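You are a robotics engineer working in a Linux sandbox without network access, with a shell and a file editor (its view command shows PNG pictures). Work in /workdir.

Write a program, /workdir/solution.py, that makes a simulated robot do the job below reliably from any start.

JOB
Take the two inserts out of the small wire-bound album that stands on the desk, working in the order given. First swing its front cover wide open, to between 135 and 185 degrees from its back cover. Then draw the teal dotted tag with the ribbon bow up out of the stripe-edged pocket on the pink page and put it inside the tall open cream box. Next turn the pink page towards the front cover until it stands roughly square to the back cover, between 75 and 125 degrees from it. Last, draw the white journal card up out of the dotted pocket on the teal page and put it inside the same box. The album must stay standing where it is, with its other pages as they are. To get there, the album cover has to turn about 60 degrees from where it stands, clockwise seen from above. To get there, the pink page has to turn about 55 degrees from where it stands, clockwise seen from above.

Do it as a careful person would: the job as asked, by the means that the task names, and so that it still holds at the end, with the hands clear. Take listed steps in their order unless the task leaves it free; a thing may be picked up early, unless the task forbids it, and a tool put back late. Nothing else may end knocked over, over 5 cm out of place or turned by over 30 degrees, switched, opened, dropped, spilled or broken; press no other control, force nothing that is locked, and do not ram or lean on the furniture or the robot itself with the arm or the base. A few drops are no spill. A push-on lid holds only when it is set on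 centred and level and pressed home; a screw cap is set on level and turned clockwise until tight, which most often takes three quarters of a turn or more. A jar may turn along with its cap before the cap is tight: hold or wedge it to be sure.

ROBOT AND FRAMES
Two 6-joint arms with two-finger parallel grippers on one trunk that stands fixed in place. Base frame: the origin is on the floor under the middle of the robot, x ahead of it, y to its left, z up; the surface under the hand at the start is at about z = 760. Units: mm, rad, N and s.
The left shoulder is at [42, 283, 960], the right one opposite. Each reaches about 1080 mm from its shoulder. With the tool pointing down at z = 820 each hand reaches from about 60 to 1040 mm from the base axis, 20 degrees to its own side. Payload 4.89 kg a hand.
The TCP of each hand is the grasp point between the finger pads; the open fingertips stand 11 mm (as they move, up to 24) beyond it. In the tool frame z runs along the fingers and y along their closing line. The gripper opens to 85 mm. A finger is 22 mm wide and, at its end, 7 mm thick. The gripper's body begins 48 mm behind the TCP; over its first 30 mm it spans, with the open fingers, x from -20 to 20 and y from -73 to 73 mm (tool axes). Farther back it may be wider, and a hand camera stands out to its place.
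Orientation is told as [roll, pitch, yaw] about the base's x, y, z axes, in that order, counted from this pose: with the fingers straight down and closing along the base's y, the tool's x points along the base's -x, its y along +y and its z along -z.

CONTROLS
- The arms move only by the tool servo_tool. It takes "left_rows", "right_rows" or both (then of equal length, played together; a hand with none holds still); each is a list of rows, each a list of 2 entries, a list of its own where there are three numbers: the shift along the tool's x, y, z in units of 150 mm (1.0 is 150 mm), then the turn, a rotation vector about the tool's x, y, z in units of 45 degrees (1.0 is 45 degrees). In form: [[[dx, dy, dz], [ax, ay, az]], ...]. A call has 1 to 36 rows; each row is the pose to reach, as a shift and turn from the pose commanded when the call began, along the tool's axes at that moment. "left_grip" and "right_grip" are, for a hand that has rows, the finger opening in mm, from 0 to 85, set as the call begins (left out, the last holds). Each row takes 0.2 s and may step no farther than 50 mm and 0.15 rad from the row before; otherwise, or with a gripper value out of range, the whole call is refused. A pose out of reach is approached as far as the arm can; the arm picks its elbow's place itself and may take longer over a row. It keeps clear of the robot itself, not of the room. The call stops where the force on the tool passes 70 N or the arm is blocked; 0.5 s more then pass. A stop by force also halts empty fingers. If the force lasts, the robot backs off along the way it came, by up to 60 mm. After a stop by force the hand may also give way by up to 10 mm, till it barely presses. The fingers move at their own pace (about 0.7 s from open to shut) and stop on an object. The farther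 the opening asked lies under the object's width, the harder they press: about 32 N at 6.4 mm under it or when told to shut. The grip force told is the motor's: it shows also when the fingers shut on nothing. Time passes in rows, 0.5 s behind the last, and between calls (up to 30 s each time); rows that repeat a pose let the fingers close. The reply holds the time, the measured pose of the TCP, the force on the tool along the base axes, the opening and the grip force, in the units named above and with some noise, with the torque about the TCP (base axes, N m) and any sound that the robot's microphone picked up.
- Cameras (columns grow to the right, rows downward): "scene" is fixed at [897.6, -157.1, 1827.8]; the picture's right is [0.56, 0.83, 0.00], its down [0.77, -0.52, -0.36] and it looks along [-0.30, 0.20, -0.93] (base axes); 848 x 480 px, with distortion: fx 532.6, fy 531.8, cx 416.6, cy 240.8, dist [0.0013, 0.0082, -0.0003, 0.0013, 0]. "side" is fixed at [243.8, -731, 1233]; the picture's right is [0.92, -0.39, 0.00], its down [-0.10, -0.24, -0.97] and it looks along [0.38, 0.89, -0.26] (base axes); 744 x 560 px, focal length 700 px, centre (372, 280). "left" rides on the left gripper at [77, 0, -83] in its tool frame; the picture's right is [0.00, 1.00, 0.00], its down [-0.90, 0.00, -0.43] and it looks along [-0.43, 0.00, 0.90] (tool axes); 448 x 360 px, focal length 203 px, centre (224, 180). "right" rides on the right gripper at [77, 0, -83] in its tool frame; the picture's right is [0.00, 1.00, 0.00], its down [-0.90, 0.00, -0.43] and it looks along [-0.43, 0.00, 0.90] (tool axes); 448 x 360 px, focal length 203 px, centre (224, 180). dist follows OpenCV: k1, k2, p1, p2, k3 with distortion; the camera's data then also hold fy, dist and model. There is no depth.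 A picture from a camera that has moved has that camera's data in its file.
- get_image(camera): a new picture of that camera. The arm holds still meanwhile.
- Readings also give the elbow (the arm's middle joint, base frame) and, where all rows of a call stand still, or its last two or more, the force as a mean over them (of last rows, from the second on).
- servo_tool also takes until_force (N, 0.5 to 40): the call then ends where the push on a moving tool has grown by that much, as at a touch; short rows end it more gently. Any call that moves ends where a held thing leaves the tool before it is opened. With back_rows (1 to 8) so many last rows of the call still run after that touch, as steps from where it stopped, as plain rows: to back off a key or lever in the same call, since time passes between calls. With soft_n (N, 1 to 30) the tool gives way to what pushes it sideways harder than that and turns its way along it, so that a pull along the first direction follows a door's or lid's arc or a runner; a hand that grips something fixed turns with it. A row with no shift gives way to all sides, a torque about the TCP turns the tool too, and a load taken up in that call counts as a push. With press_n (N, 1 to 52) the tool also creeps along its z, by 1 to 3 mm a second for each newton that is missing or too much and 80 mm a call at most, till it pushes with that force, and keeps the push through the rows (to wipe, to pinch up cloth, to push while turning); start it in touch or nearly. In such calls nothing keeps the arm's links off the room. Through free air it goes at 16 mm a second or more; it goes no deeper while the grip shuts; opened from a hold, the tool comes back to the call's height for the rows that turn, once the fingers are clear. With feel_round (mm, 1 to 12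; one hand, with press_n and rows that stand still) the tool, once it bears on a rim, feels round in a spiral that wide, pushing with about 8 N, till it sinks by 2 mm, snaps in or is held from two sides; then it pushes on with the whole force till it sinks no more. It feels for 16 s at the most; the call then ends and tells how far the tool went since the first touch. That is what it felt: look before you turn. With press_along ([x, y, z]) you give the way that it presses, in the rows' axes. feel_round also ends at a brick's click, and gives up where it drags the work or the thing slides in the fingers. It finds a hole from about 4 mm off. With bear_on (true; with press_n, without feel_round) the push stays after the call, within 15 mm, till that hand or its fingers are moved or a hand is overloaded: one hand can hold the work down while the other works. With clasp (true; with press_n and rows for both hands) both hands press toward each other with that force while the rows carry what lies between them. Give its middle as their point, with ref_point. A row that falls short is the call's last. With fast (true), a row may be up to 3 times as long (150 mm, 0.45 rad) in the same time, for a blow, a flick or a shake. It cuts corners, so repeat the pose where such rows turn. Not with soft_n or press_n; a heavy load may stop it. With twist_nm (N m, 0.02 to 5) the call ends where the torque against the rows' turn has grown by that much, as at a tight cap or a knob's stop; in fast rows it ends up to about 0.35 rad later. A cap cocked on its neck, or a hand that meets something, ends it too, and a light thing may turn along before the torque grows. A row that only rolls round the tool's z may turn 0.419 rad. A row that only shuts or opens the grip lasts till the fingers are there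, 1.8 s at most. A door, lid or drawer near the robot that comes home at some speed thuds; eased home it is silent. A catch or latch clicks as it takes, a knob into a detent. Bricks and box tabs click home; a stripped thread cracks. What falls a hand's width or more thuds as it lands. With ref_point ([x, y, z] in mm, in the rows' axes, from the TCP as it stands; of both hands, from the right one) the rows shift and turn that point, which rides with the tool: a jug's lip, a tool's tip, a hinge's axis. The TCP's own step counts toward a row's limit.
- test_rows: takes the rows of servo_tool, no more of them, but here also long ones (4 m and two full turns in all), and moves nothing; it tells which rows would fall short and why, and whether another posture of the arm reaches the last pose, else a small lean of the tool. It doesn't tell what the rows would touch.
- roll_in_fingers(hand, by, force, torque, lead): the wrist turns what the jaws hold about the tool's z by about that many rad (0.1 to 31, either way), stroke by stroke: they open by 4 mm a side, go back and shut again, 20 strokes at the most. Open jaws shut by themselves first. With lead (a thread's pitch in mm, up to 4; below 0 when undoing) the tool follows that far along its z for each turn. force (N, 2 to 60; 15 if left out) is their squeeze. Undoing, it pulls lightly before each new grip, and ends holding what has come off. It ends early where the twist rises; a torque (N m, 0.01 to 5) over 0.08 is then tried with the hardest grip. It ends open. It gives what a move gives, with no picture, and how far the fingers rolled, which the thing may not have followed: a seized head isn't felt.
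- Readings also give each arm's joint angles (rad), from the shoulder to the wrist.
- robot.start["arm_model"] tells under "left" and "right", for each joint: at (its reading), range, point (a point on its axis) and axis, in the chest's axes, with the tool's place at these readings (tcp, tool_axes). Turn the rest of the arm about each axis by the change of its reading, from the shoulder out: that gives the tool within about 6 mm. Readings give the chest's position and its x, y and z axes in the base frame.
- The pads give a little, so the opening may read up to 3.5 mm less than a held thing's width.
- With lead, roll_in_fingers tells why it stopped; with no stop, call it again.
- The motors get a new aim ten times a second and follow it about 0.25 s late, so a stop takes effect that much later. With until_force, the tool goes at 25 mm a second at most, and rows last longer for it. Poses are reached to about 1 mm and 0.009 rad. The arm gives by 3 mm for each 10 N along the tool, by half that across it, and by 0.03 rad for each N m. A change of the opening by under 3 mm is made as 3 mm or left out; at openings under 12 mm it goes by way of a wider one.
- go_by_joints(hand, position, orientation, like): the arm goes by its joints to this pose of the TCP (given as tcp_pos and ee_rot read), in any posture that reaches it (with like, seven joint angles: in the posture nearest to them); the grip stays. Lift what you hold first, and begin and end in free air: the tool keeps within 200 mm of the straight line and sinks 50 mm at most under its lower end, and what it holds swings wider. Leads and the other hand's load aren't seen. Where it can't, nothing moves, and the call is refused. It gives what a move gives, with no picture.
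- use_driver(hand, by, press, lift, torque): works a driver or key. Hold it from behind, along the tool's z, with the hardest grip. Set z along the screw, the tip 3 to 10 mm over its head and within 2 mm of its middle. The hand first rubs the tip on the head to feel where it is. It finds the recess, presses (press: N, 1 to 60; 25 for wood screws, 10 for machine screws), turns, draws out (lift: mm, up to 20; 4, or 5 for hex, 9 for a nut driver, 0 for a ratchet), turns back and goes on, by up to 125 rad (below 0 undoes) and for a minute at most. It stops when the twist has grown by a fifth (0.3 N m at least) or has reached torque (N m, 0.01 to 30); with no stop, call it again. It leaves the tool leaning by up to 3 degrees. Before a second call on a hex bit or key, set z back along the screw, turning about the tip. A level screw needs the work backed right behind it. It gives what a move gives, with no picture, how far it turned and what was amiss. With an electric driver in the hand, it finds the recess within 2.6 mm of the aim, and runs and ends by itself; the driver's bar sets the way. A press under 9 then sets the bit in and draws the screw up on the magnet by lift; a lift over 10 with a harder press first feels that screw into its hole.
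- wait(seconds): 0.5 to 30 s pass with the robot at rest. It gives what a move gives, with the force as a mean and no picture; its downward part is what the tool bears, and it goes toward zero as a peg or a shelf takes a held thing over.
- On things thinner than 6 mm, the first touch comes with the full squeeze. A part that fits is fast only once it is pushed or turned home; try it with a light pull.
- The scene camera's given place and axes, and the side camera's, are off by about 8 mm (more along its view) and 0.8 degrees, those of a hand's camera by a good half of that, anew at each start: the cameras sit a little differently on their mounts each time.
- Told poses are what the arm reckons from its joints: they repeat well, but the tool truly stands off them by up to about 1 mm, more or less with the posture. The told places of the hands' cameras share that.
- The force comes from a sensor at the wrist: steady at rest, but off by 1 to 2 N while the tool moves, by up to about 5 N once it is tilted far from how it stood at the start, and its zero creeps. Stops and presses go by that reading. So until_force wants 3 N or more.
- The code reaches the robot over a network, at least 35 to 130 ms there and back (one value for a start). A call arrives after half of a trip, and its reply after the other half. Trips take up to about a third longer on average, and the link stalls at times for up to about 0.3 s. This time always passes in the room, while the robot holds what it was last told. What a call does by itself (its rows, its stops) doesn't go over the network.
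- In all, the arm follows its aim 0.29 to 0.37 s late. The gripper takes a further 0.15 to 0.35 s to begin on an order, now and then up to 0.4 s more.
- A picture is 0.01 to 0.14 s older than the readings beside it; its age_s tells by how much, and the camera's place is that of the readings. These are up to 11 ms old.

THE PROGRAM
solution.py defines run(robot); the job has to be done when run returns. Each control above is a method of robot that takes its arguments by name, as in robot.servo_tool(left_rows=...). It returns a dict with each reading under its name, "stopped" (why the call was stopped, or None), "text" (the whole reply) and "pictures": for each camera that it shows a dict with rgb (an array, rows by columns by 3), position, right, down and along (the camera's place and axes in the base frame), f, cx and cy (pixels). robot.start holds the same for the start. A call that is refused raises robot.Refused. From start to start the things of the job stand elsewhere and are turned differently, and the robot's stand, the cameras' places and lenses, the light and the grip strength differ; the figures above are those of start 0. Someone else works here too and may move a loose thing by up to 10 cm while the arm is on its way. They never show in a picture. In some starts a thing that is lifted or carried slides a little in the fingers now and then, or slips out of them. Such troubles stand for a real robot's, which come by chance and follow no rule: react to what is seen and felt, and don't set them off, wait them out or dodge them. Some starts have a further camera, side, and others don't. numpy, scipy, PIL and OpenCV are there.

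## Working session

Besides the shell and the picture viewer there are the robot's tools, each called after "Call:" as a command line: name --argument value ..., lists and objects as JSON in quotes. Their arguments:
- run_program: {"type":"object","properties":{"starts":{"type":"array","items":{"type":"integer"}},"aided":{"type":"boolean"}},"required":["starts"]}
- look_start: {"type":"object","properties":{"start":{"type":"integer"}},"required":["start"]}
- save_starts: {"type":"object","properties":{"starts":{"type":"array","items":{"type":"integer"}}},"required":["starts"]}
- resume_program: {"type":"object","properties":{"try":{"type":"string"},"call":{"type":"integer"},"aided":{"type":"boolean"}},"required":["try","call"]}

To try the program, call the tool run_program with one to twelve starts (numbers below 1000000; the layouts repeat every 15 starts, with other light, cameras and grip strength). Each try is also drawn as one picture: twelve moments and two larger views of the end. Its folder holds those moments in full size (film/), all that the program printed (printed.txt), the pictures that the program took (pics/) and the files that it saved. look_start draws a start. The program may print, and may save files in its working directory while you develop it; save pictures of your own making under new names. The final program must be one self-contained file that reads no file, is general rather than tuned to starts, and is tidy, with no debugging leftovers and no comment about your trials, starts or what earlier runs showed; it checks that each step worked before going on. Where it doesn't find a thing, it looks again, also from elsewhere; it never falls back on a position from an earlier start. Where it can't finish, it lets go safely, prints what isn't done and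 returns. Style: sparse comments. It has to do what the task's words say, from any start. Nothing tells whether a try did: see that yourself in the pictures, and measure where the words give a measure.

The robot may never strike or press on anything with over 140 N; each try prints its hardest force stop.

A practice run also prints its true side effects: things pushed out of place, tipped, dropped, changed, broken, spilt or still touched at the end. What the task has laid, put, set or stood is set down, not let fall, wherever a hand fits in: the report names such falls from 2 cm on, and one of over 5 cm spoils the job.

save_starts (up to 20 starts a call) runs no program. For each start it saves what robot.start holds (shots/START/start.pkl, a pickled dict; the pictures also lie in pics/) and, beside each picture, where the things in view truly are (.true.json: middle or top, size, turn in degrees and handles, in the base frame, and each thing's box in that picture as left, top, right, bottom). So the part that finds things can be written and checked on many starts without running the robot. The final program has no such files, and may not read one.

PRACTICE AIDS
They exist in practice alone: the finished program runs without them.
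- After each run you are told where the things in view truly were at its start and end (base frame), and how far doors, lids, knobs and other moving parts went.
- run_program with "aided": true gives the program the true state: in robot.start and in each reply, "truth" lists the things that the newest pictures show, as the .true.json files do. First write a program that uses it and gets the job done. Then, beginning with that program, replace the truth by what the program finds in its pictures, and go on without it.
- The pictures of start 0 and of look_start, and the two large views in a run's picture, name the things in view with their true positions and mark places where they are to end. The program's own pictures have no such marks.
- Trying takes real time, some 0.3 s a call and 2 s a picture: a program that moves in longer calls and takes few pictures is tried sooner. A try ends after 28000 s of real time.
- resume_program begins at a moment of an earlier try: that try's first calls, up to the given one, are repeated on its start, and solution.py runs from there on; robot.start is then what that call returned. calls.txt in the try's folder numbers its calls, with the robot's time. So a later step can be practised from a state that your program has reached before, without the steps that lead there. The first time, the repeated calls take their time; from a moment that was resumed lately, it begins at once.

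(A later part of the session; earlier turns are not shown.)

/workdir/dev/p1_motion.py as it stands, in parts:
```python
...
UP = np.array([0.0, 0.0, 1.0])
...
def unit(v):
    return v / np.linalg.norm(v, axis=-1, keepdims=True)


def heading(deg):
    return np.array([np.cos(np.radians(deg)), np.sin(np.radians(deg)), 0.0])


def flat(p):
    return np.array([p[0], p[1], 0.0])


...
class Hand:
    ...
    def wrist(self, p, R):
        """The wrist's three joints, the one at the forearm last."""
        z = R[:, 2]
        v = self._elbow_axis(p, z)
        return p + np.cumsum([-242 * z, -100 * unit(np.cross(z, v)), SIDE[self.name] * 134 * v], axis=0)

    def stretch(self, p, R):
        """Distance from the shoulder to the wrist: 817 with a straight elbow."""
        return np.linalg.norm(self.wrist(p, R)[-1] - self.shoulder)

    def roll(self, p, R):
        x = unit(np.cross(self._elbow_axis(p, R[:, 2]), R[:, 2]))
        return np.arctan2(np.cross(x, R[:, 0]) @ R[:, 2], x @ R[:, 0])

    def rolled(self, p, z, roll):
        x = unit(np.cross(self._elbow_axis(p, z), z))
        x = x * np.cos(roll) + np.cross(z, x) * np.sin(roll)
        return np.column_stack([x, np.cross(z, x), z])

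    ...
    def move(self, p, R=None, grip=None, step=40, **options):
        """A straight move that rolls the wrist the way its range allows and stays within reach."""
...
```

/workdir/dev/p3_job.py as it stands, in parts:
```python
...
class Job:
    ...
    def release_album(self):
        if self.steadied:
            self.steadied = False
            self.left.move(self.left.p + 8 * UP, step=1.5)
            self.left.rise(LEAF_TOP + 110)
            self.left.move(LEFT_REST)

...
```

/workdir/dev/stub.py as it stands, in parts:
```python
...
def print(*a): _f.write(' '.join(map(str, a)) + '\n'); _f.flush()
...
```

View /workdir/pics/m.png

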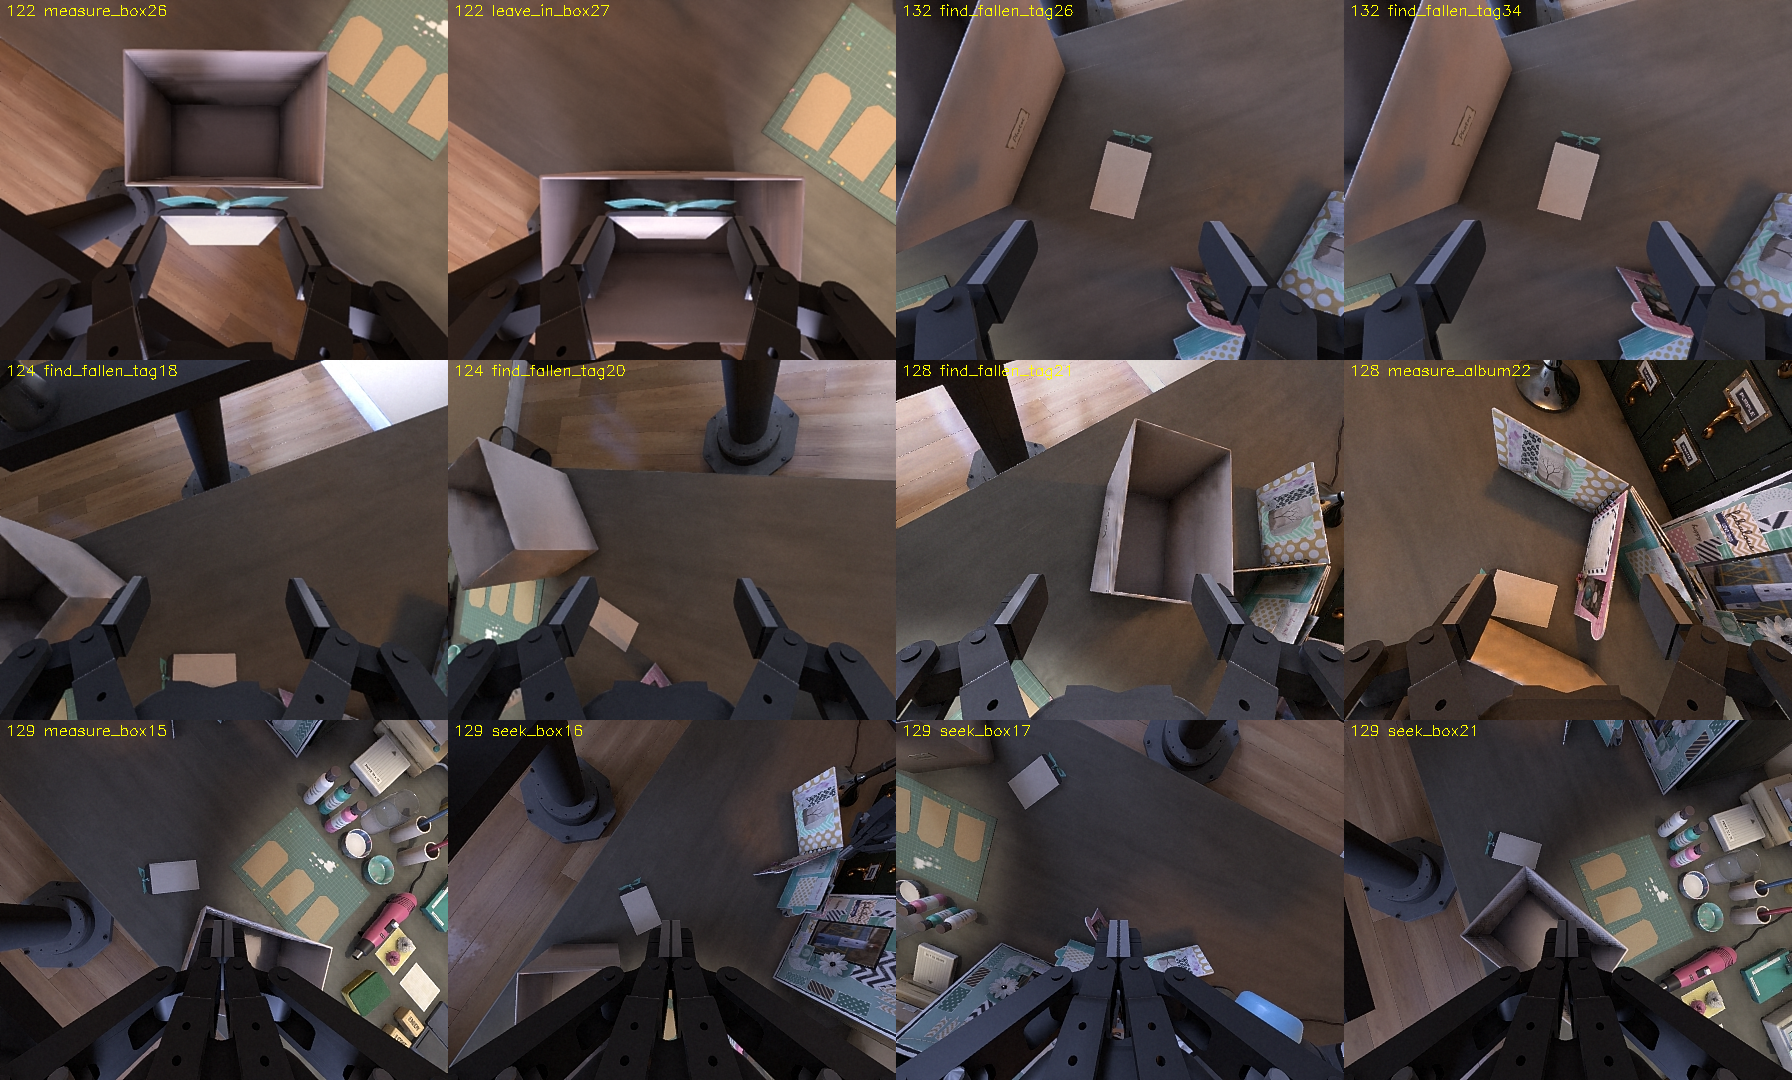

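```bash
cd /workdir && cp dev/p3_job.py dev/p3_job_edgepinch.py && cat > /tmp/tail.py <<'E'

def run(robot):
    J = Job(robot); J.steadied = True
    H = J.right
    J.release_album()
    import re
    H.move(np.array([450., 0, 1050]), H.rolled(np.array([450., 0, 1050]), -UP, 1.0))
    for lean in (65,):
        for hd in (-85, -78, -70):
            z = np.sin(np.radians(lean)) * heading(hd) - np.cos(np.radians(lean)) * UP
            line = []
            for ex in (348, 398, 448):
                out = ''
                for y in (-400, -300, -200, -100, 0, 100, 170, 240):
                    p = np.array([ex - 22., y, 770])
                    x = heading(hd - 90); R = np.column_stack([x, np.cross(z, x), z])
                    r = H.roll(p, R)
                    q = p - 35 * heading(0); a = flat(q) + 860 * UP
                    poses = [(a, H.rolled(a, unit(-UP * (1 - k) + z * k), r)) for k in (0, .5)] + [(a, R), (q, R), (p, R), (p + 100 * UP, R)]
                    p0, R0 = H.p, H.R
                    rows = [[(R0.T @ (pp - p0) / 150).tolist(), (Rot.from_matrix(R0.T @ RR).as_rotvec() * 4 / np.pi).tolist()] for pp, RR in poses]
                    try: t = robot.test_rows(right_rows=rows)['text']
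                    except robot.Refused as e: t = 'REF'
                    m = re.search(r'row (\d+): ([^;]*)', t)
                    out += ' ok' if 'every row' in t else ' ' + (m[1] + ('A' if 'other arm' in m[2] else 'B' if 'body' in m[2] else 'J' if 'joint' in m[2] else '?') if m else 'RF')
                line.append(out)
            print(lean, hd, ' |'.join(line))
    for y in (-400, -300, -200, -100, 0, 100, 170, 240):
        p = np.array([376., y, 770]); print(y, round(H.roll(p, R), 2), round(H.stretch(p, R)), H.wrist(p, R).round().tolist())
E
cat dev/p1_motion.py dev/p2_eyes.py dev/p3_job.py dev/dbg.py /tmp/tail.py > solution.py
```

```text
(no output)
```

Call:
resume_program --try "037_start61" --call 55

```text
start 61: the program ran to its end; ended at 120 s after 77 calls; force stops 0; side effects: none; picture: runs/052_start61/film.png
truly, at the start (base frame, mm): album cover middle [826.0, 135.0, 822.0], turned to 100.0 degrees (shut 0.0, open 194.0); dotted tag middle [890.0, 81.0, 840.0], turned -125.0 degrees; photo box middle [504.0, -192.0, 848.0], turned 113.0 degrees; pink page middle [875.0, 56.0, 820.0], turned to 45.0 degrees (shut 0.0, open 186.0); journal card middle [937.0, 1.0, 848.0], turned -86.0 degrees
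truly, at the end (base frame, mm): album cover middle [863.0, 209.0, 822.0], turned to 148.6 degrees (shut 0.0, open 194.0); dotted tag middle [746.0, -32.0, 762.0], turned -22.0 degrees; photo box middle [504.0, -192.0, 848.0], turned 113.0 degrees; pink page middle [872.0, 57.0, 820.0], turned to 46.7 degrees (shut 0.0, open 186.0); journal card middle [937.0, 1.0, 848.0], turned -86.0 degrees
truly, parts that move: album cover turns from 0 (shut) to 194 (open) degrees: 100 at the start, 100 to 148.6 on the way, 148.6 at the end; pink page turns from 0 (shut) to 186 (open) degrees: 45 at the start, 45 to 46.7 on the way, 46.7 at the end; gold dotted page turns from 0 (shut) to 178 (open) degrees: 3 at the start, 3 to 3 on the way, 3 at the end; teal page turns from 0 (shut) to 182 (open) degrees: 6.6 at the start, 6.6 to 6.6 on the way, 6.6 at the end; purple drawer slides from 0 (shut) to 240 (open) mm: 0 at the start, 0 to 0 on the way, 0 at the end; twine drawer slides from 0 (shut) to 240 (open) mm: 0 at the start, 0 to 0 on the way, 0 at the end; white drawer slides from 0 (shut) to 240 (open) mm: 0 at the start, 0 to 0 on the way, 0 at the end; yellow drawer slides from 0 (shut) to 240 (open) mm: 0 at the start, 0 to 0 on the way, 0 at the end
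65 -85  ok ok ok ok ok ok ok 1A | ok ok ok ok ok ok ok 3J | ok ok ok ok ok ok 6J 3A
65 -78  2B ok ok ok ok 4A 4A 1A | ok ok ok ok ok ok ok 3J | ok ok ok ok ok ok ok 3J
65 -70  2B ok ok ok 3A 3A 3A 1A | ok ok ok ok ok ok 4A 3J | ok ok ok ok ok ok ok 3J
-400 -0.03 221 [[301.0, -194.0, 872.0], [207.0, -227.0, 869.0], [251.0, -353.0, 869.0]]
-300 0.54 297 [[301.0, -94.0, 872.0], [228.0, -144.0, 919.0], [303.0, -254.0, 919.0]]
-200 0.83 397 [[301.0, 6.0, 872.0], [248.0, -46.0, 939.0], [342.0, -142.0, 939.0]]
-100 0.98 497 [[301.0, 106.0, 872.0], [260.0, 54.0, 947.0], [366.0, -28.0, 947.0]]
0 1.07 597 [[301.0, 206.0, 872.0], [268.0, 155.0, 952.0], [381.0, 83.0, 952.0]]
100 1.13 696 [[301.0, 306.0, 872.0], [274.0, 256.0, 954.0], [391.0, 192.0, 954.0]]
170 1.16 765 [[301.0, 376.0, 872.0], [276.0, 326.0, 955.0], [397.0, 267.0, 955.0]]
240 1.18 834 [[301.0, 446.0, 872.0], [279.0, 396.0, 956.0], [401.0, 342.0, 956.0]]
```

```bash
cd /workdir; cp dev/good_040.py solution.py; ls dev; wc -l dev/p1_motion.py dev/p2_eyes.py dev/p3_job.py dev/dbg.py dev/drop.py; cat dev/p1_motion.py
```

```text
b2.py
base.py
build.sh
dbg.py
drop.py
e1.py
e10.py
e11.py
e12.py
e13.py
e14.py
e15.py
e16.py
e2.py
e3.py
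e4.py
e5.py
e6.py
e7.py
e8.py
e9.py
final.py
good_040.py
lab.py
mont.py
p1_motion.py
p1_motion_v1.py
p1_motion_v4.py
p2_eyes.py
p2_eyes_v1.py
p2_eyes_v4.py
p3_job.py
p3_job_edgepinch.py
p3_job_v1.py
p3_job_v2.py
p3_job_v3.py
p3_job_v4.py
shots.py
sl.py
stub.py
sum.sh
t1.py
t10.py
t11.py
t12.py
t13.py
t14.py
t15.py
t16.py
t17.py
t18.py
t2.py
t3.py
t4.py
t5.py
t6.py
t7.py
t8.py
t9.py
vis.py
  246 dev/p1_motion.py
  194 dev/p2_eyes.py
  547 dev/p3_job.py
   42 dev/dbg.py
   35 dev/drop.py
 1064 total
"""Open the album, put its tag and its journal card in the box, and turn the pink page between."""
from functools import cached_property
from itertools import combinations, product

import cv2
import numpy as np
from scipy.ndimage import maximum_filter1d
from scipy.optimize import least_squares
from scipy.spatial.transform import Rotation as Rot
from scipy.stats import gmean

UP = np.array([0.0, 0.0, 1.0])

# The robot (mm, rad).
SIDE = {'left': 1, 'right': -1}
MAX_STRETCH = 810
MAX_ROLL = 2.85
TIP, PAD_HALF, WRIST_RADIUS = 23.5, 11.0, 40.0
LEFT_REST = np.array([500.0, 340.0, 1150.0])
CAM_AT = np.array([77.0, 0.0, -83.0])
CAM_AXES = np.column_stack([[0, 1, 0], [-0.9023, 0, -0.4311], [-0.4311, 0, 0.9023]])

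# The things (mm). Along a leaf, s runs from the hinge outward and n toward the leaf's front.
DESK = 760.0
LEAF_TOP = DESK + 125
LEAF_N = {'cover': 6.3, 'pink': -0.6, 'teal': -3.0, 'gold': -6.0, 'back': -8.8}
BOX_HALF, BOX_WALL = np.array([105.0, 70.0]), 3.0
BOX_FLOOR, BOX_RIM = DESK + 4, DESK + 176
# Level rectangles as the camera sees them: half sizes and height.
RIM_OUTLINE = (BOX_HALF - BOX_WALL / 2, BOX_RIM)
TAG_OUTLINE = (np.array([53, 35]), DESK + 3)

# An insert is placed by its outer bottom corner (s, z); a hold is (inward of that corner, up from it, wrist lean).
TAG = dict(name='tag', leaf='pink', size=(70, 121), corner=(97, DESK + 16), n=4.0, mouth=DESK + 112,
           strip=(12, 110.2, 34), opening=16, thick=(1.5, 4.8), firm=2.95, box_lean=31, box_tilt=3)
CARD = dict(name='card', leaf='teal', size=(78, 84), corner=(168, DESK + 46), n=-0.5, mouth=DESK + 99,
            strip=(10, 80, 55), opening=12, thick=(0.5, 1.9), box_lean=10, box_tilt=0,
            pocket=(86, 174), propped=42, deep=(48, 64, 57))
TAG_BY_EDGES = dict(name='tag', thick=(68.3, 73), box_lean=26, box_tilt=0)

# Degrees from the back cover: aim, least, most.
GOALS = {'cover': (149, 141, 179), 'pink': (101, 85, 116)}

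# Views over the desk: camera's place, point looked at, wrist roll.
DESK_VIEWS = [((470, -330, 1260), (600, -260, DESK), 0.5), ((560, -60, 1280), (720, -20, DESK), 0),
              ((690, -50, 1220), (860, 60, DESK), 0.3), ((660, 120, 1230), (860, 120, DESK), 0),
              ((680, -250, 1230), (820, -200, DESK), 0.5), ((520, -520, 1240), (620, -480, DESK), 1)]
# Views of the album: the camera's angle from the back cover, its distance from the hinge and height, wrist roll, s looked at.
SURVEY_VIEWS = [(50, 270, 1100, -0.5, 20), (70, 240, 1085, 0.5, 30), (35, 200, 1110, 1.4, 80),
                (80, 170, 1112, 2.3, 80), (15, 130, 1105, 2.3, 110)]
CHECK_VIEWS = [(82, 190, 1112, 2.4, 90), (47, 185, 1110, 2.2, 90), (14, 165, 1108, 1.9, 110),
               (35, 260, 1150, 1.7, 60), (65, 290, 1170, 1.9, 40)]
# Where the things are sought: middle and half extent.
ALBUM_REGION = (np.array([850, 80]), (220, 320))
BOX_REGION = (np.array([620, -180]), (260, 520))


class Failed(Exception):
    pass


class Slipped(Failed):
    pass


def unit(v):
    return v / np.linalg.norm(v, axis=-1, keepdims=True)


def heading(deg):
    return np.array([np.cos(np.radians(deg)), np.sin(np.radians(deg)), 0.0])


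def flat(p):
    return np.array([p[0], p[1], 0.0])


def leaning(toward, lean):
    """Tool axes whose wrist leans toward a heading, with the camera on the upper side."""
    y = heading(toward - 90)
    z = -np.cos(np.radians(lean)) * UP - np.sin(np.radians(lean)) * heading(toward)
    return np.column_stack([np.cross(-y, z), -y, z])


def gripper_outline(gap):
    z = np.arange(TIP, -100, -1.0)
    levels = [-100, -68, -40, -21, -5, 17, 17.1, TIP]
    y = np.interp(z, levels, [63, 63, 44, 30, 14.5, 13, 6.5, 6.5]) + gap / 2 * np.interp(z, [-68, -5], [0.4, 1])
    x = np.where(z > -5, PAD_HALF, 20)
    fingers = [np.column_stack([a * x, b * y, z]) for a in (-1, 1) for b in (-1, 1)]
    blocks = [(x, y, z) for x in (-55, 64, 98) for y in (-25, 25) for z in range(-84, -124, -2)]
    return np.vstack(fingers + [blocks])


class Hand:
    def __init__(self, robot, state, name):
        self.robot, self.state, self.name = robot, state, name
        self.shoulder = np.array([60.0, 420.0 * SIDE[name], 960.0])

    @property
    def p(self):
        return np.array(self.state[self.name + '_tcp_pos'], float)

    @property
    def R(self):
        return Rot.from_euler('xyz', self.state[self.name + '_ee_rot']).as_matrix() @ np.diag([-1.0, 1, -1])

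    @property
    def gap(self):
        return self.state[self.name + '_finger_gap']

    def force(self):
        self.state.update(self.robot.wait(seconds=0.6))
        return np.array(self.state[self.name + '_contact_force'], float)

    def _elbow_axis(self, p, z):
        w = p - 242 * z - self.shoulder
        a = np.arctan2(w[1], w[0]) + SIDE[self.name] * np.arcsin(min(1, 134 / np.hypot(w[0], w[1])))
        return np.array([-np.sin(a), np.cos(a), 0])

    def wrist(self, p, R):
        """The wrist's three joints, the one at the forearm last."""
        z = R[:, 2]
        v = self._elbow_axis(p, z)
        return p + np.cumsum([-242 * z, -100 * unit(np.cross(z, v)), SIDE[self.name] * 134 * v], axis=0)

    def stretch(self, p, R):
        """Distance from the shoulder to the wrist: 817 with a straight elbow."""
        return np.linalg.norm(self.wrist(p, R)[-1] - self.shoulder)

    def roll(self, p, R):
        x = unit(np.cross(self._elbow_axis(p, R[:, 2]), R[:, 2]))
        return np.arctan2(np.cross(x, R[:, 0]) @ R[:, 2], x @ R[:, 0])

    def rolled(self, p, z, roll):
        x = unit(np.cross(self._elbow_axis(p, z), z))
        x = x * np.cos(roll) + np.cross(z, x) * np.sin(roll)
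        return np.column_stack([x, np.cross(z, x), z])

    def reaches(self, p, R):
        return self.stretch(p, R) <= MAX_STRETCH and abs(self.roll(p, R)) <= MAX_ROLL

    def within_reach(self, p, R):
        while self.stretch(p, R) > MAX_STRETCH + 3:
            p = p + unit(flat(self.shoulder - p))
        return p

    def follow(self, poses, grip=None, **options):
        """Goes through the poses; returns why it was stopped, or None."""
        if grip is not None:
            options[self.name + '_grip'] = float(grip)
        for i in range(0, len(poses), 36):
            p0, R0 = self.p, self.R
            rows = [[(R0.T @ (p - p0) / 150).tolist(), (Rot.from_matrix(R0.T @ R).as_rotvec() * 4 / np.pi).tolist()]
                    for p, R in poses[i:i + 36]]
            self.state.update(self.robot.servo_tool(**{self.name + '_rows': rows}, **options))
            if self.state['stopped']:
                return self.state['stopped']
        return None

    def move(self, p, R=None, grip=None, step=40, **options):
        """A straight move that rolls the wrist the way its range allows and stays within reach."""
        p0, R0 = self.p, self.R
        R = R0 if R is None else R
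        r0, r1 = self.roll(p0, R0), self.roll(p, R)
        count = int(np.linalg.norm(p - p0) / step) + 1
        while True:
            poses = [(p0, R0)]
            for k in np.arange(1, count + 1) / count:
                q = p0 + (p - p0) * k
                Rk = self.rolled(q, unit(R0[:, 2] * (1 - k) + R[:, 2] * k), r0 + (r1 - r0) * k)
                poses.append((self.within_reach(q, Rk), Rk))
            worst = max(max(Rot.from_matrix(A.T @ B).magnitude() / 0.13, np.linalg.norm(b - a) / 46)
                        for (a, A), (b, B) in zip(poses, poses[1:]))
            if (worst <= 1 and abs(r1 - r0) < 0.3 * count) or count > 200:
                break
            count += 1
        self.aim = poses[-1]
        return self.follow(poses[1:], grip, **options)

    def go(self, p, R=None, grip=None, step=40):
        """A move through free air that has to arrive."""
        stopped = self.move(p, R, grip, step)
        p, R = self.aim
        if stopped or np.linalg.norm(self.p - p) > 6 or Rot.from_matrix(self.R.T @ R).magnitude() > 0.05:
            raise Failed(f'the {self.name} hand did not get where it was sent ({stopped or "out of reach"})')

    def rise(self, z, step=25):
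        if self.p[2] < z:
            self.move(flat(self.p) + z * UP, step=step)

    def back_off(self, by, up):
        self.move(self.p + by * unit(flat(self.shoulder - self.p)) + up * UP)

    def grip(self, gap):
        if abs(self.gap - gap) > 1 or gap == 0:
            self.follow([(self.p, self.R)] * 5, gap)

    def aim_camera(self, at, target, roll):
        along, R = unit(target - at), self.R
        for _ in range(20):
            R = Rot.from_rotvec(np.cross(R @ CAM_AXES[:, 2], along)).as_matrix() @ R
            R = self.rolled(at - R @ CAM_AT, R[:, 2], roll)
        return at - R @ CAM_AT, R


class Album:
    def __init__(self, pivot, headings):
        self.pivot, self.headings = pivot, headings

    def angle(self, leaf):
        return self.headings['back'] - self.headings[leaf]

    def turned(self, leaf, by):
        return Album(self.pivot, {**self.headings, leaf: self.headings[leaf] - by})

    def point(self, direction, s, n, z):
        return self.pivot + s * heading(direction) + n * heading(direction - 90) + z * UP


class Sheet:
    """An insert in the plane of its page, tilted outward about its outer bottom corner."""

    def __init__(self, album, spec, corner=None, tilt=0):
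        self.direction = album.headings[spec['leaf']]
        s, z = corner or spec['corner']
        self.origin = album.point(self.direction, s, spec['n'], z)
        out, cos, sin = heading(self.direction), np.cos(np.radians(tilt)), np.sin(np.radians(tilt))
        self.axes = np.array([sin * UP - cos * out, cos * UP + sin * out])
        self.corners = self.origin + (np.array([[0, 0], [1, 0], [0, 1], [1, 1]]) * spec['size']) @ self.axes

    def hold(self, inward, up, lean, twist=0):
        """The pose that brings the lowest corner of the pads to a point of the insert."""
        R = leaning(self.direction - twist, lean)
        return self.origin + np.array([inward, up]) @ self.axes - TIP * R[:, 2] + PAD_HALF * R[:, 0], R


class Rect:
    def __init__(self, centre, yaw):
        self.centre, self.yaw = centre, yaw
        self.axes = np.column_stack([heading(yaw), heading(yaw + 90)])

    def distance(self, points, half, top):
        """From the nearest of the points to a block that stands on this rectangle."""
        outside = np.column_stack([np.abs((points - self.centre) @ self.axes) - half, points[:, 2] - top])
        return np.linalg.norm(np.maximum(outside, 0), axis=1).min()
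```

```bash
cd /workdir; cat dev/p2_eyes.py
```

```text
class Shot:
    """A picture of the right hand's camera."""

    def __init__(self, picture, gap):
        self.rgb, self.f = picture['rgb'], picture['f']
        self.centre = np.array([picture['cx'], picture['cy']]) - 0.5
        self.told = np.array(picture['position'], float)
        self.axes = Rot.from_matrix(np.column_stack([picture[k] for k in ('right', 'down', 'along')])).as_matrix()
        self.clear = np.full(self.rgb.shape[:2], 255, np.uint8)
        outline = gripper_outline(gap)
        for side in (-1, 1):
            finger = outline[(side * outline[:, 1] > 0) & (outline[:, 2] > -70)]
            inner = np.column_stack([finger[:, 0], np.where(finger[:, 2] > -45, side * (gap / 2 - 3), 0), finger[:, 2]])
            for part in (finger[:, 2] > -45, finger[:, 2] < -35):
                pixels = self.pixels((np.vstack([finger[part], inner[part]]) - CAM_AT) @ CAM_AXES)
                cv2.fillConvexPoly(self.clear, cv2.convexHull(pixels.astype(np.int32)), 0)

    def pixels(self, points):
        return points[..., :2] / np.maximum(points[..., 2:], 1) * self.f + self.centre

    def pose(self, mount):
        return self.told + self.axes @ mount[:3], self.axes @ Rot.from_rotvec(mount[3:]).as_matrix()

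    @cached_property
    def features(self):
        grey = cv2.createCLAHE(2.0, (4, 4)).apply(cv2.cvtColor(self.rgb, cv2.COLOR_RGB2GRAY))
        sift = cv2.SIFT_create(1200, contrastThreshold=0.02, enable_precise_upscale=True)
        keys, looks = sift.detectAndCompute(grey, self.clear)
        if len(keys) < 2:
            return np.zeros((0, 3)), np.zeros((0, 128), np.float32)
        spots = (np.array([k.pt for k in keys]) - self.centre) / self.f
        return unit(np.column_stack([spots, np.ones(len(keys))])), np.sqrt(looks / looks.sum(1, keepdims=True))


def fit_mount(shots):
    """How the camera really sits on the hand: the shift and turn that make matching rays meet."""
    def misses(mount, pairs):
        poses, out = [shot.pose(mount) for shot in shots], []
        for i, j, a, b in pairs:
            base, a, b = unit(poses[j][0] - poses[i][0]), a @ poses[i][1].T, b @ poses[j][1].T
            na, nb = np.cross(base, a), np.cross(base, b)
            out.append((na * b).sum(1) / np.sqrt((na ** 2 + nb ** 2).sum(1)) * shots[i].f)
        return np.concatenate(out)

    pairs = []
    for i, j in combinations(range(len(shots)), 2):
        (rays_a, looks_a), (rays_b, looks_b) = shots[i].features, shots[j].features
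        if len(rays_a) and len(rays_b) and np.linalg.norm(shots[i].told - shots[j].told) > 30:
            matches = cv2.BFMatcher().knnMatch(looks_a, looks_b, k=2)
            index = np.array([(m.queryIdx, m.trainIdx) for m, n in matches if m.distance < 0.75 * n.distance], int)
            a, b = rays_a[index.reshape(-1, 2)[:, 0]], rays_b[index.reshape(-1, 2)[:, 1]]
            near = np.abs(misses(np.zeros(6), [(i, j, a, b)])) < 8
            if near.sum() > 5:
                pairs.append((i, j, a[near], b[near]))
    x, spread = np.zeros(6), np.array([3, 3, 3, 0.006, 0.006, 0.006])
    for width in (3, 1, 0.4) if pairs else ():
        def residuals(x):
            miss = misses(x * spread, pairs)
            return np.append(np.sign(miss) * np.sqrt(np.log1p((miss / width) ** 2)), x)
        x = least_squares(residuals, x).x
    return x * spread


class Plan:
    """Pictures laid on a level plane, telling how well they show a straight edge at that height."""

    def __init__(self, shots, mount, z, centre, reach, blur, steps=False, steep=1):
        self.step, self.corner = blur / 1.5, np.array(centre[:2]) - reach
        x, y = (np.arange(0, 2 * r, self.step) for r in np.broadcast_to(reach, 2))
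        points = np.dstack(np.meshgrid(x + self.corner[0], y + self.corner[1]) + (np.full((len(y), len(x)), z),))
        self.steps, self.steep, self.layers, self.maps = steps, steep, [], {}
        for shot in shots:
            at, axes = shot.pose(mount)
            pixels = shot.pixels((points - at) @ axes).astype(np.float32)
            image = np.log(cv2.remap(shot.rgb.astype(np.float32), pixels, None, cv2.INTER_LINEAR) + 12)
            seen = cv2.erode(cv2.remap(shot.clear, pixels, None, cv2.INTER_NEAREST), np.ones((7, 7))) > 0
            gy, gx = np.gradient(cv2.GaussianBlur(image, None, 1.5), axis=(0, 1))
            (xy, xx), (yy, _) = (np.gradient(g @ np.float32([0.6, 0.3, 0.1]), axis=(0, 1)) for g in (gx, gy))
            self.layers.append((seen, np.float32((points - at)[..., :2] / (at[2] - z)), gx, gy, xx, xy, yy))

    def evidence(self, direction):
        key = round(direction / 10) % 18
        if key not in self.maps:
            c, s, _ = heading(10 * key).tolist()
            total = count = 0
            for seen, slant, gx, gy, xx, xy, yy in self.layers:
                ridge = 2 * c * s * xy - s * s * xx - c * c * yy - abs(2 * c * s * xy + c * c * xx + s * s * yy)
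                strength = np.maximum(ridge, 0) / 0.05
                if self.steps:
                    step = np.linalg.norm(c * gy - s * gx, axis=2) - np.linalg.norm(c * gx + s * gy, axis=2)
                    strength += np.maximum(step, 0) / 0.15
                weight = seen / (1 + (slant @ np.float32([-s, c]) / self.steep) ** 2)
                total, count = total + weight * strength / (1 + strength), count + weight
            self.maps[key] = ((total + 0.01) / (count + 0.1)).astype(np.float32)
        return self.maps[key]

    def support(self, origins, direction, span, offset):
        """The mean evidence on a stretch of line that is placed from each of the origins."""
        line = np.linspace(*span, int((span[1] - span[0]) / self.step / 4))[:, None] * heading(direction)
        line = (line + offset * heading(direction - 90))[:, :2] - self.corner
        spots = np.float32(origins / self.step)[:, None] + np.float32(line / self.step)
        return cv2.remap(self.evidence(direction), spots, None, cv2.INTER_LINEAR).mean(1)


def lattice(centre, reach, step):
    x, y = (np.arange(-r, r + step / 2, step) for r in np.broadcast_to(reach, 2))
    return np.dstack(np.meshgrid(x, y)).reshape(-1, 2) + centre[:2]


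def best_fan(plan, pivots, backs, angles):
    """The album whose top edges show best, among the pivots, the back cover's headings and the leaves' angle ranges."""
    step, total, fans = backs[1] - backs[0], 0, {}
    for leaf, (least, most) in {'back': (0, 0), **angles}.items():
        width = int((most - least) / step) + 1
        directions = backs[0] - most + step * np.arange(len(backs) + width - 1)
        seen = np.array([plan.support(pivots, d, (20, 178), LEAF_N[leaf]) for d in directions])
        total = total + np.log(maximum_filter1d(seen, width, axis=0)[width // 2:][:len(backs)])
        fans[leaf] = directions, seen, width
    i, j = np.unravel_index(np.argmax(total), total.shape)
    found = {leaf: (seen[i:i + width, j].max(), directions[i + seen[i:i + width, j].argmax()])
             for leaf, (directions, seen, width) in fans.items()}
    return Album(flat(pivots[j]), {leaf: d for leaf, (_, d) in found.items()}), [v for v, _ in found.values()]


def best_rect(plan, half, centres, yaws):
    score = np.array([np.prod([plan.support(centres, yaw + 90 * k, (-half[k], half[k]), side * half[1 - k])
                               for k in (0, 1) for side in (-1, 1)], axis=0) ** 0.25 for yaw in yaws])
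    i, j = np.unravel_index(np.argmax(score), score.shape)
    return Rect(flat(centres[j]), yaws[i]), score[i, j]


def around(value, spread, step):
    return value + np.arange(-spread, spread + step / 2, step)


def rough_album(shots, mount, centre, reach, backs, split):
    """The front cover is sought at more than the split angle, the pink page at less."""
    plan = Plan(shots, mount, LEAF_TOP, centre, np.add(reach, 190), 3.5)
    album, seen = best_fan(plan, lattice(centre, reach, 5), backs, {'cover': (split, 195), 'pink': (25, split), 'teal': (4, 18)})
    log('rough', album.pivot[:2].round(), np.round(seen, 2))
    return album if gmean(seen) > 0.22 else None


def leaves_in_order(plan, album):
    """The angles of the three best edges before the gold page, named by their order."""
    angles, leaves = np.arange(5, 196, 0.5), ('teal', 'pink', 'cover')
    teal, pink, cover = (np.concatenate([plan.support(album.pivot[None, :2], album.headings['back'] - a, (20, 178), LEAF_N[leaf])
                                         for a in angles]) for leaf in leaves)
    apart = angles[:, None] - angles >= 7
    below, above = apart * teal, apart.T * cover
    best = np.argmax(below.max(1) * pink * above.max(1))
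    return dict(zip(leaves, angles[[below[best].argmax(), best, above[best].argmax()]]))


def find_album(shots, mount, last):
    split = (last.angle('cover') + last.angle('pink')) / 2
    album = rough_album(shots, mount, last.pivot, 110, around(last.headings['back'], 21, 1.5), split)
    if album is None:
        return None
    plan, gold = Plan(shots, mount, LEAF_TOP, album.pivot, 200, 1.3, steep=0.3), {'gold': (1, 4.2)}
    angles = {leaf: (album.angle(leaf) - 8, album.angle(leaf) + 8) for leaf in ('cover', 'pink')}
    album, _ = best_fan(plan, lattice(album.pivot, 12, 1.5), around(album.headings['back'], 9, 0.4),
                        {**angles, 'teal': (5, 22), **gold})
    angles = {leaf: (a - 1.5, a + 1.5) for leaf, a in leaves_in_order(plan, album).items()}
    album, seen = best_fan(plan, lattice(album.pivot, 2.4, 0.4), around(album.headings['back'], 0.9, 0.15), {**angles, **gold})
    log('fine', np.round(seen, 2))
    return album if min(seen) > 0.18 and gmean(seen) > 0.27 else None


def fit_rect(shots, mount, outline, rect):
    half, z = outline
    plan = Plan(shots, mount, z, rect.centre, 140, 1.5, steps=True)
    return best_rect(plan, half, lattice(rect.centre, 8, 1), around(rect.yaw, 4, 0.5))


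def find_rect(shots, mount, outline, centre, reach, least=0.3):
    half, z = outline
    plan = Plan(shots, mount, z, centre, np.add(reach, 130), 3.5, steps=True)
    rough, _ = best_rect(plan, half, lattice(centre, reach, 5), np.arange(0, 180, 3))
    rect, seen = fit_rect(shots, mount, outline, rough)
    log('rect', z, rect.centre[:2], rect.yaw, round(_, 2), round(seen, 2))
    return rect if seen > least else None


def changed_floor(before, after, mount, box):
    """The area of the box's floor that differs between two pictures taken from the same place."""
    at, axes = after.pose(mount)
    spots = lattice(np.zeros(2), BOX_HALF - 8, 2) @ box.axes.T + box.centre + BOX_FLOOR * UP
    u, v = np.clip(after.pixels((spots - at) @ axes), 0, np.array(after.clear.shape[::-1]) - 1).astype(int).T
    change = cv2.GaussianBlur(np.log((after.rgb + 12.0) / (before.rgb + 12.0)), None, 2)
    change = np.abs(change - np.median(change, axis=(0, 1))).max(2)
    return 4 * np.count_nonzero((change[v, u] > 0.12) & (after.clear[v, u] > 0))
```

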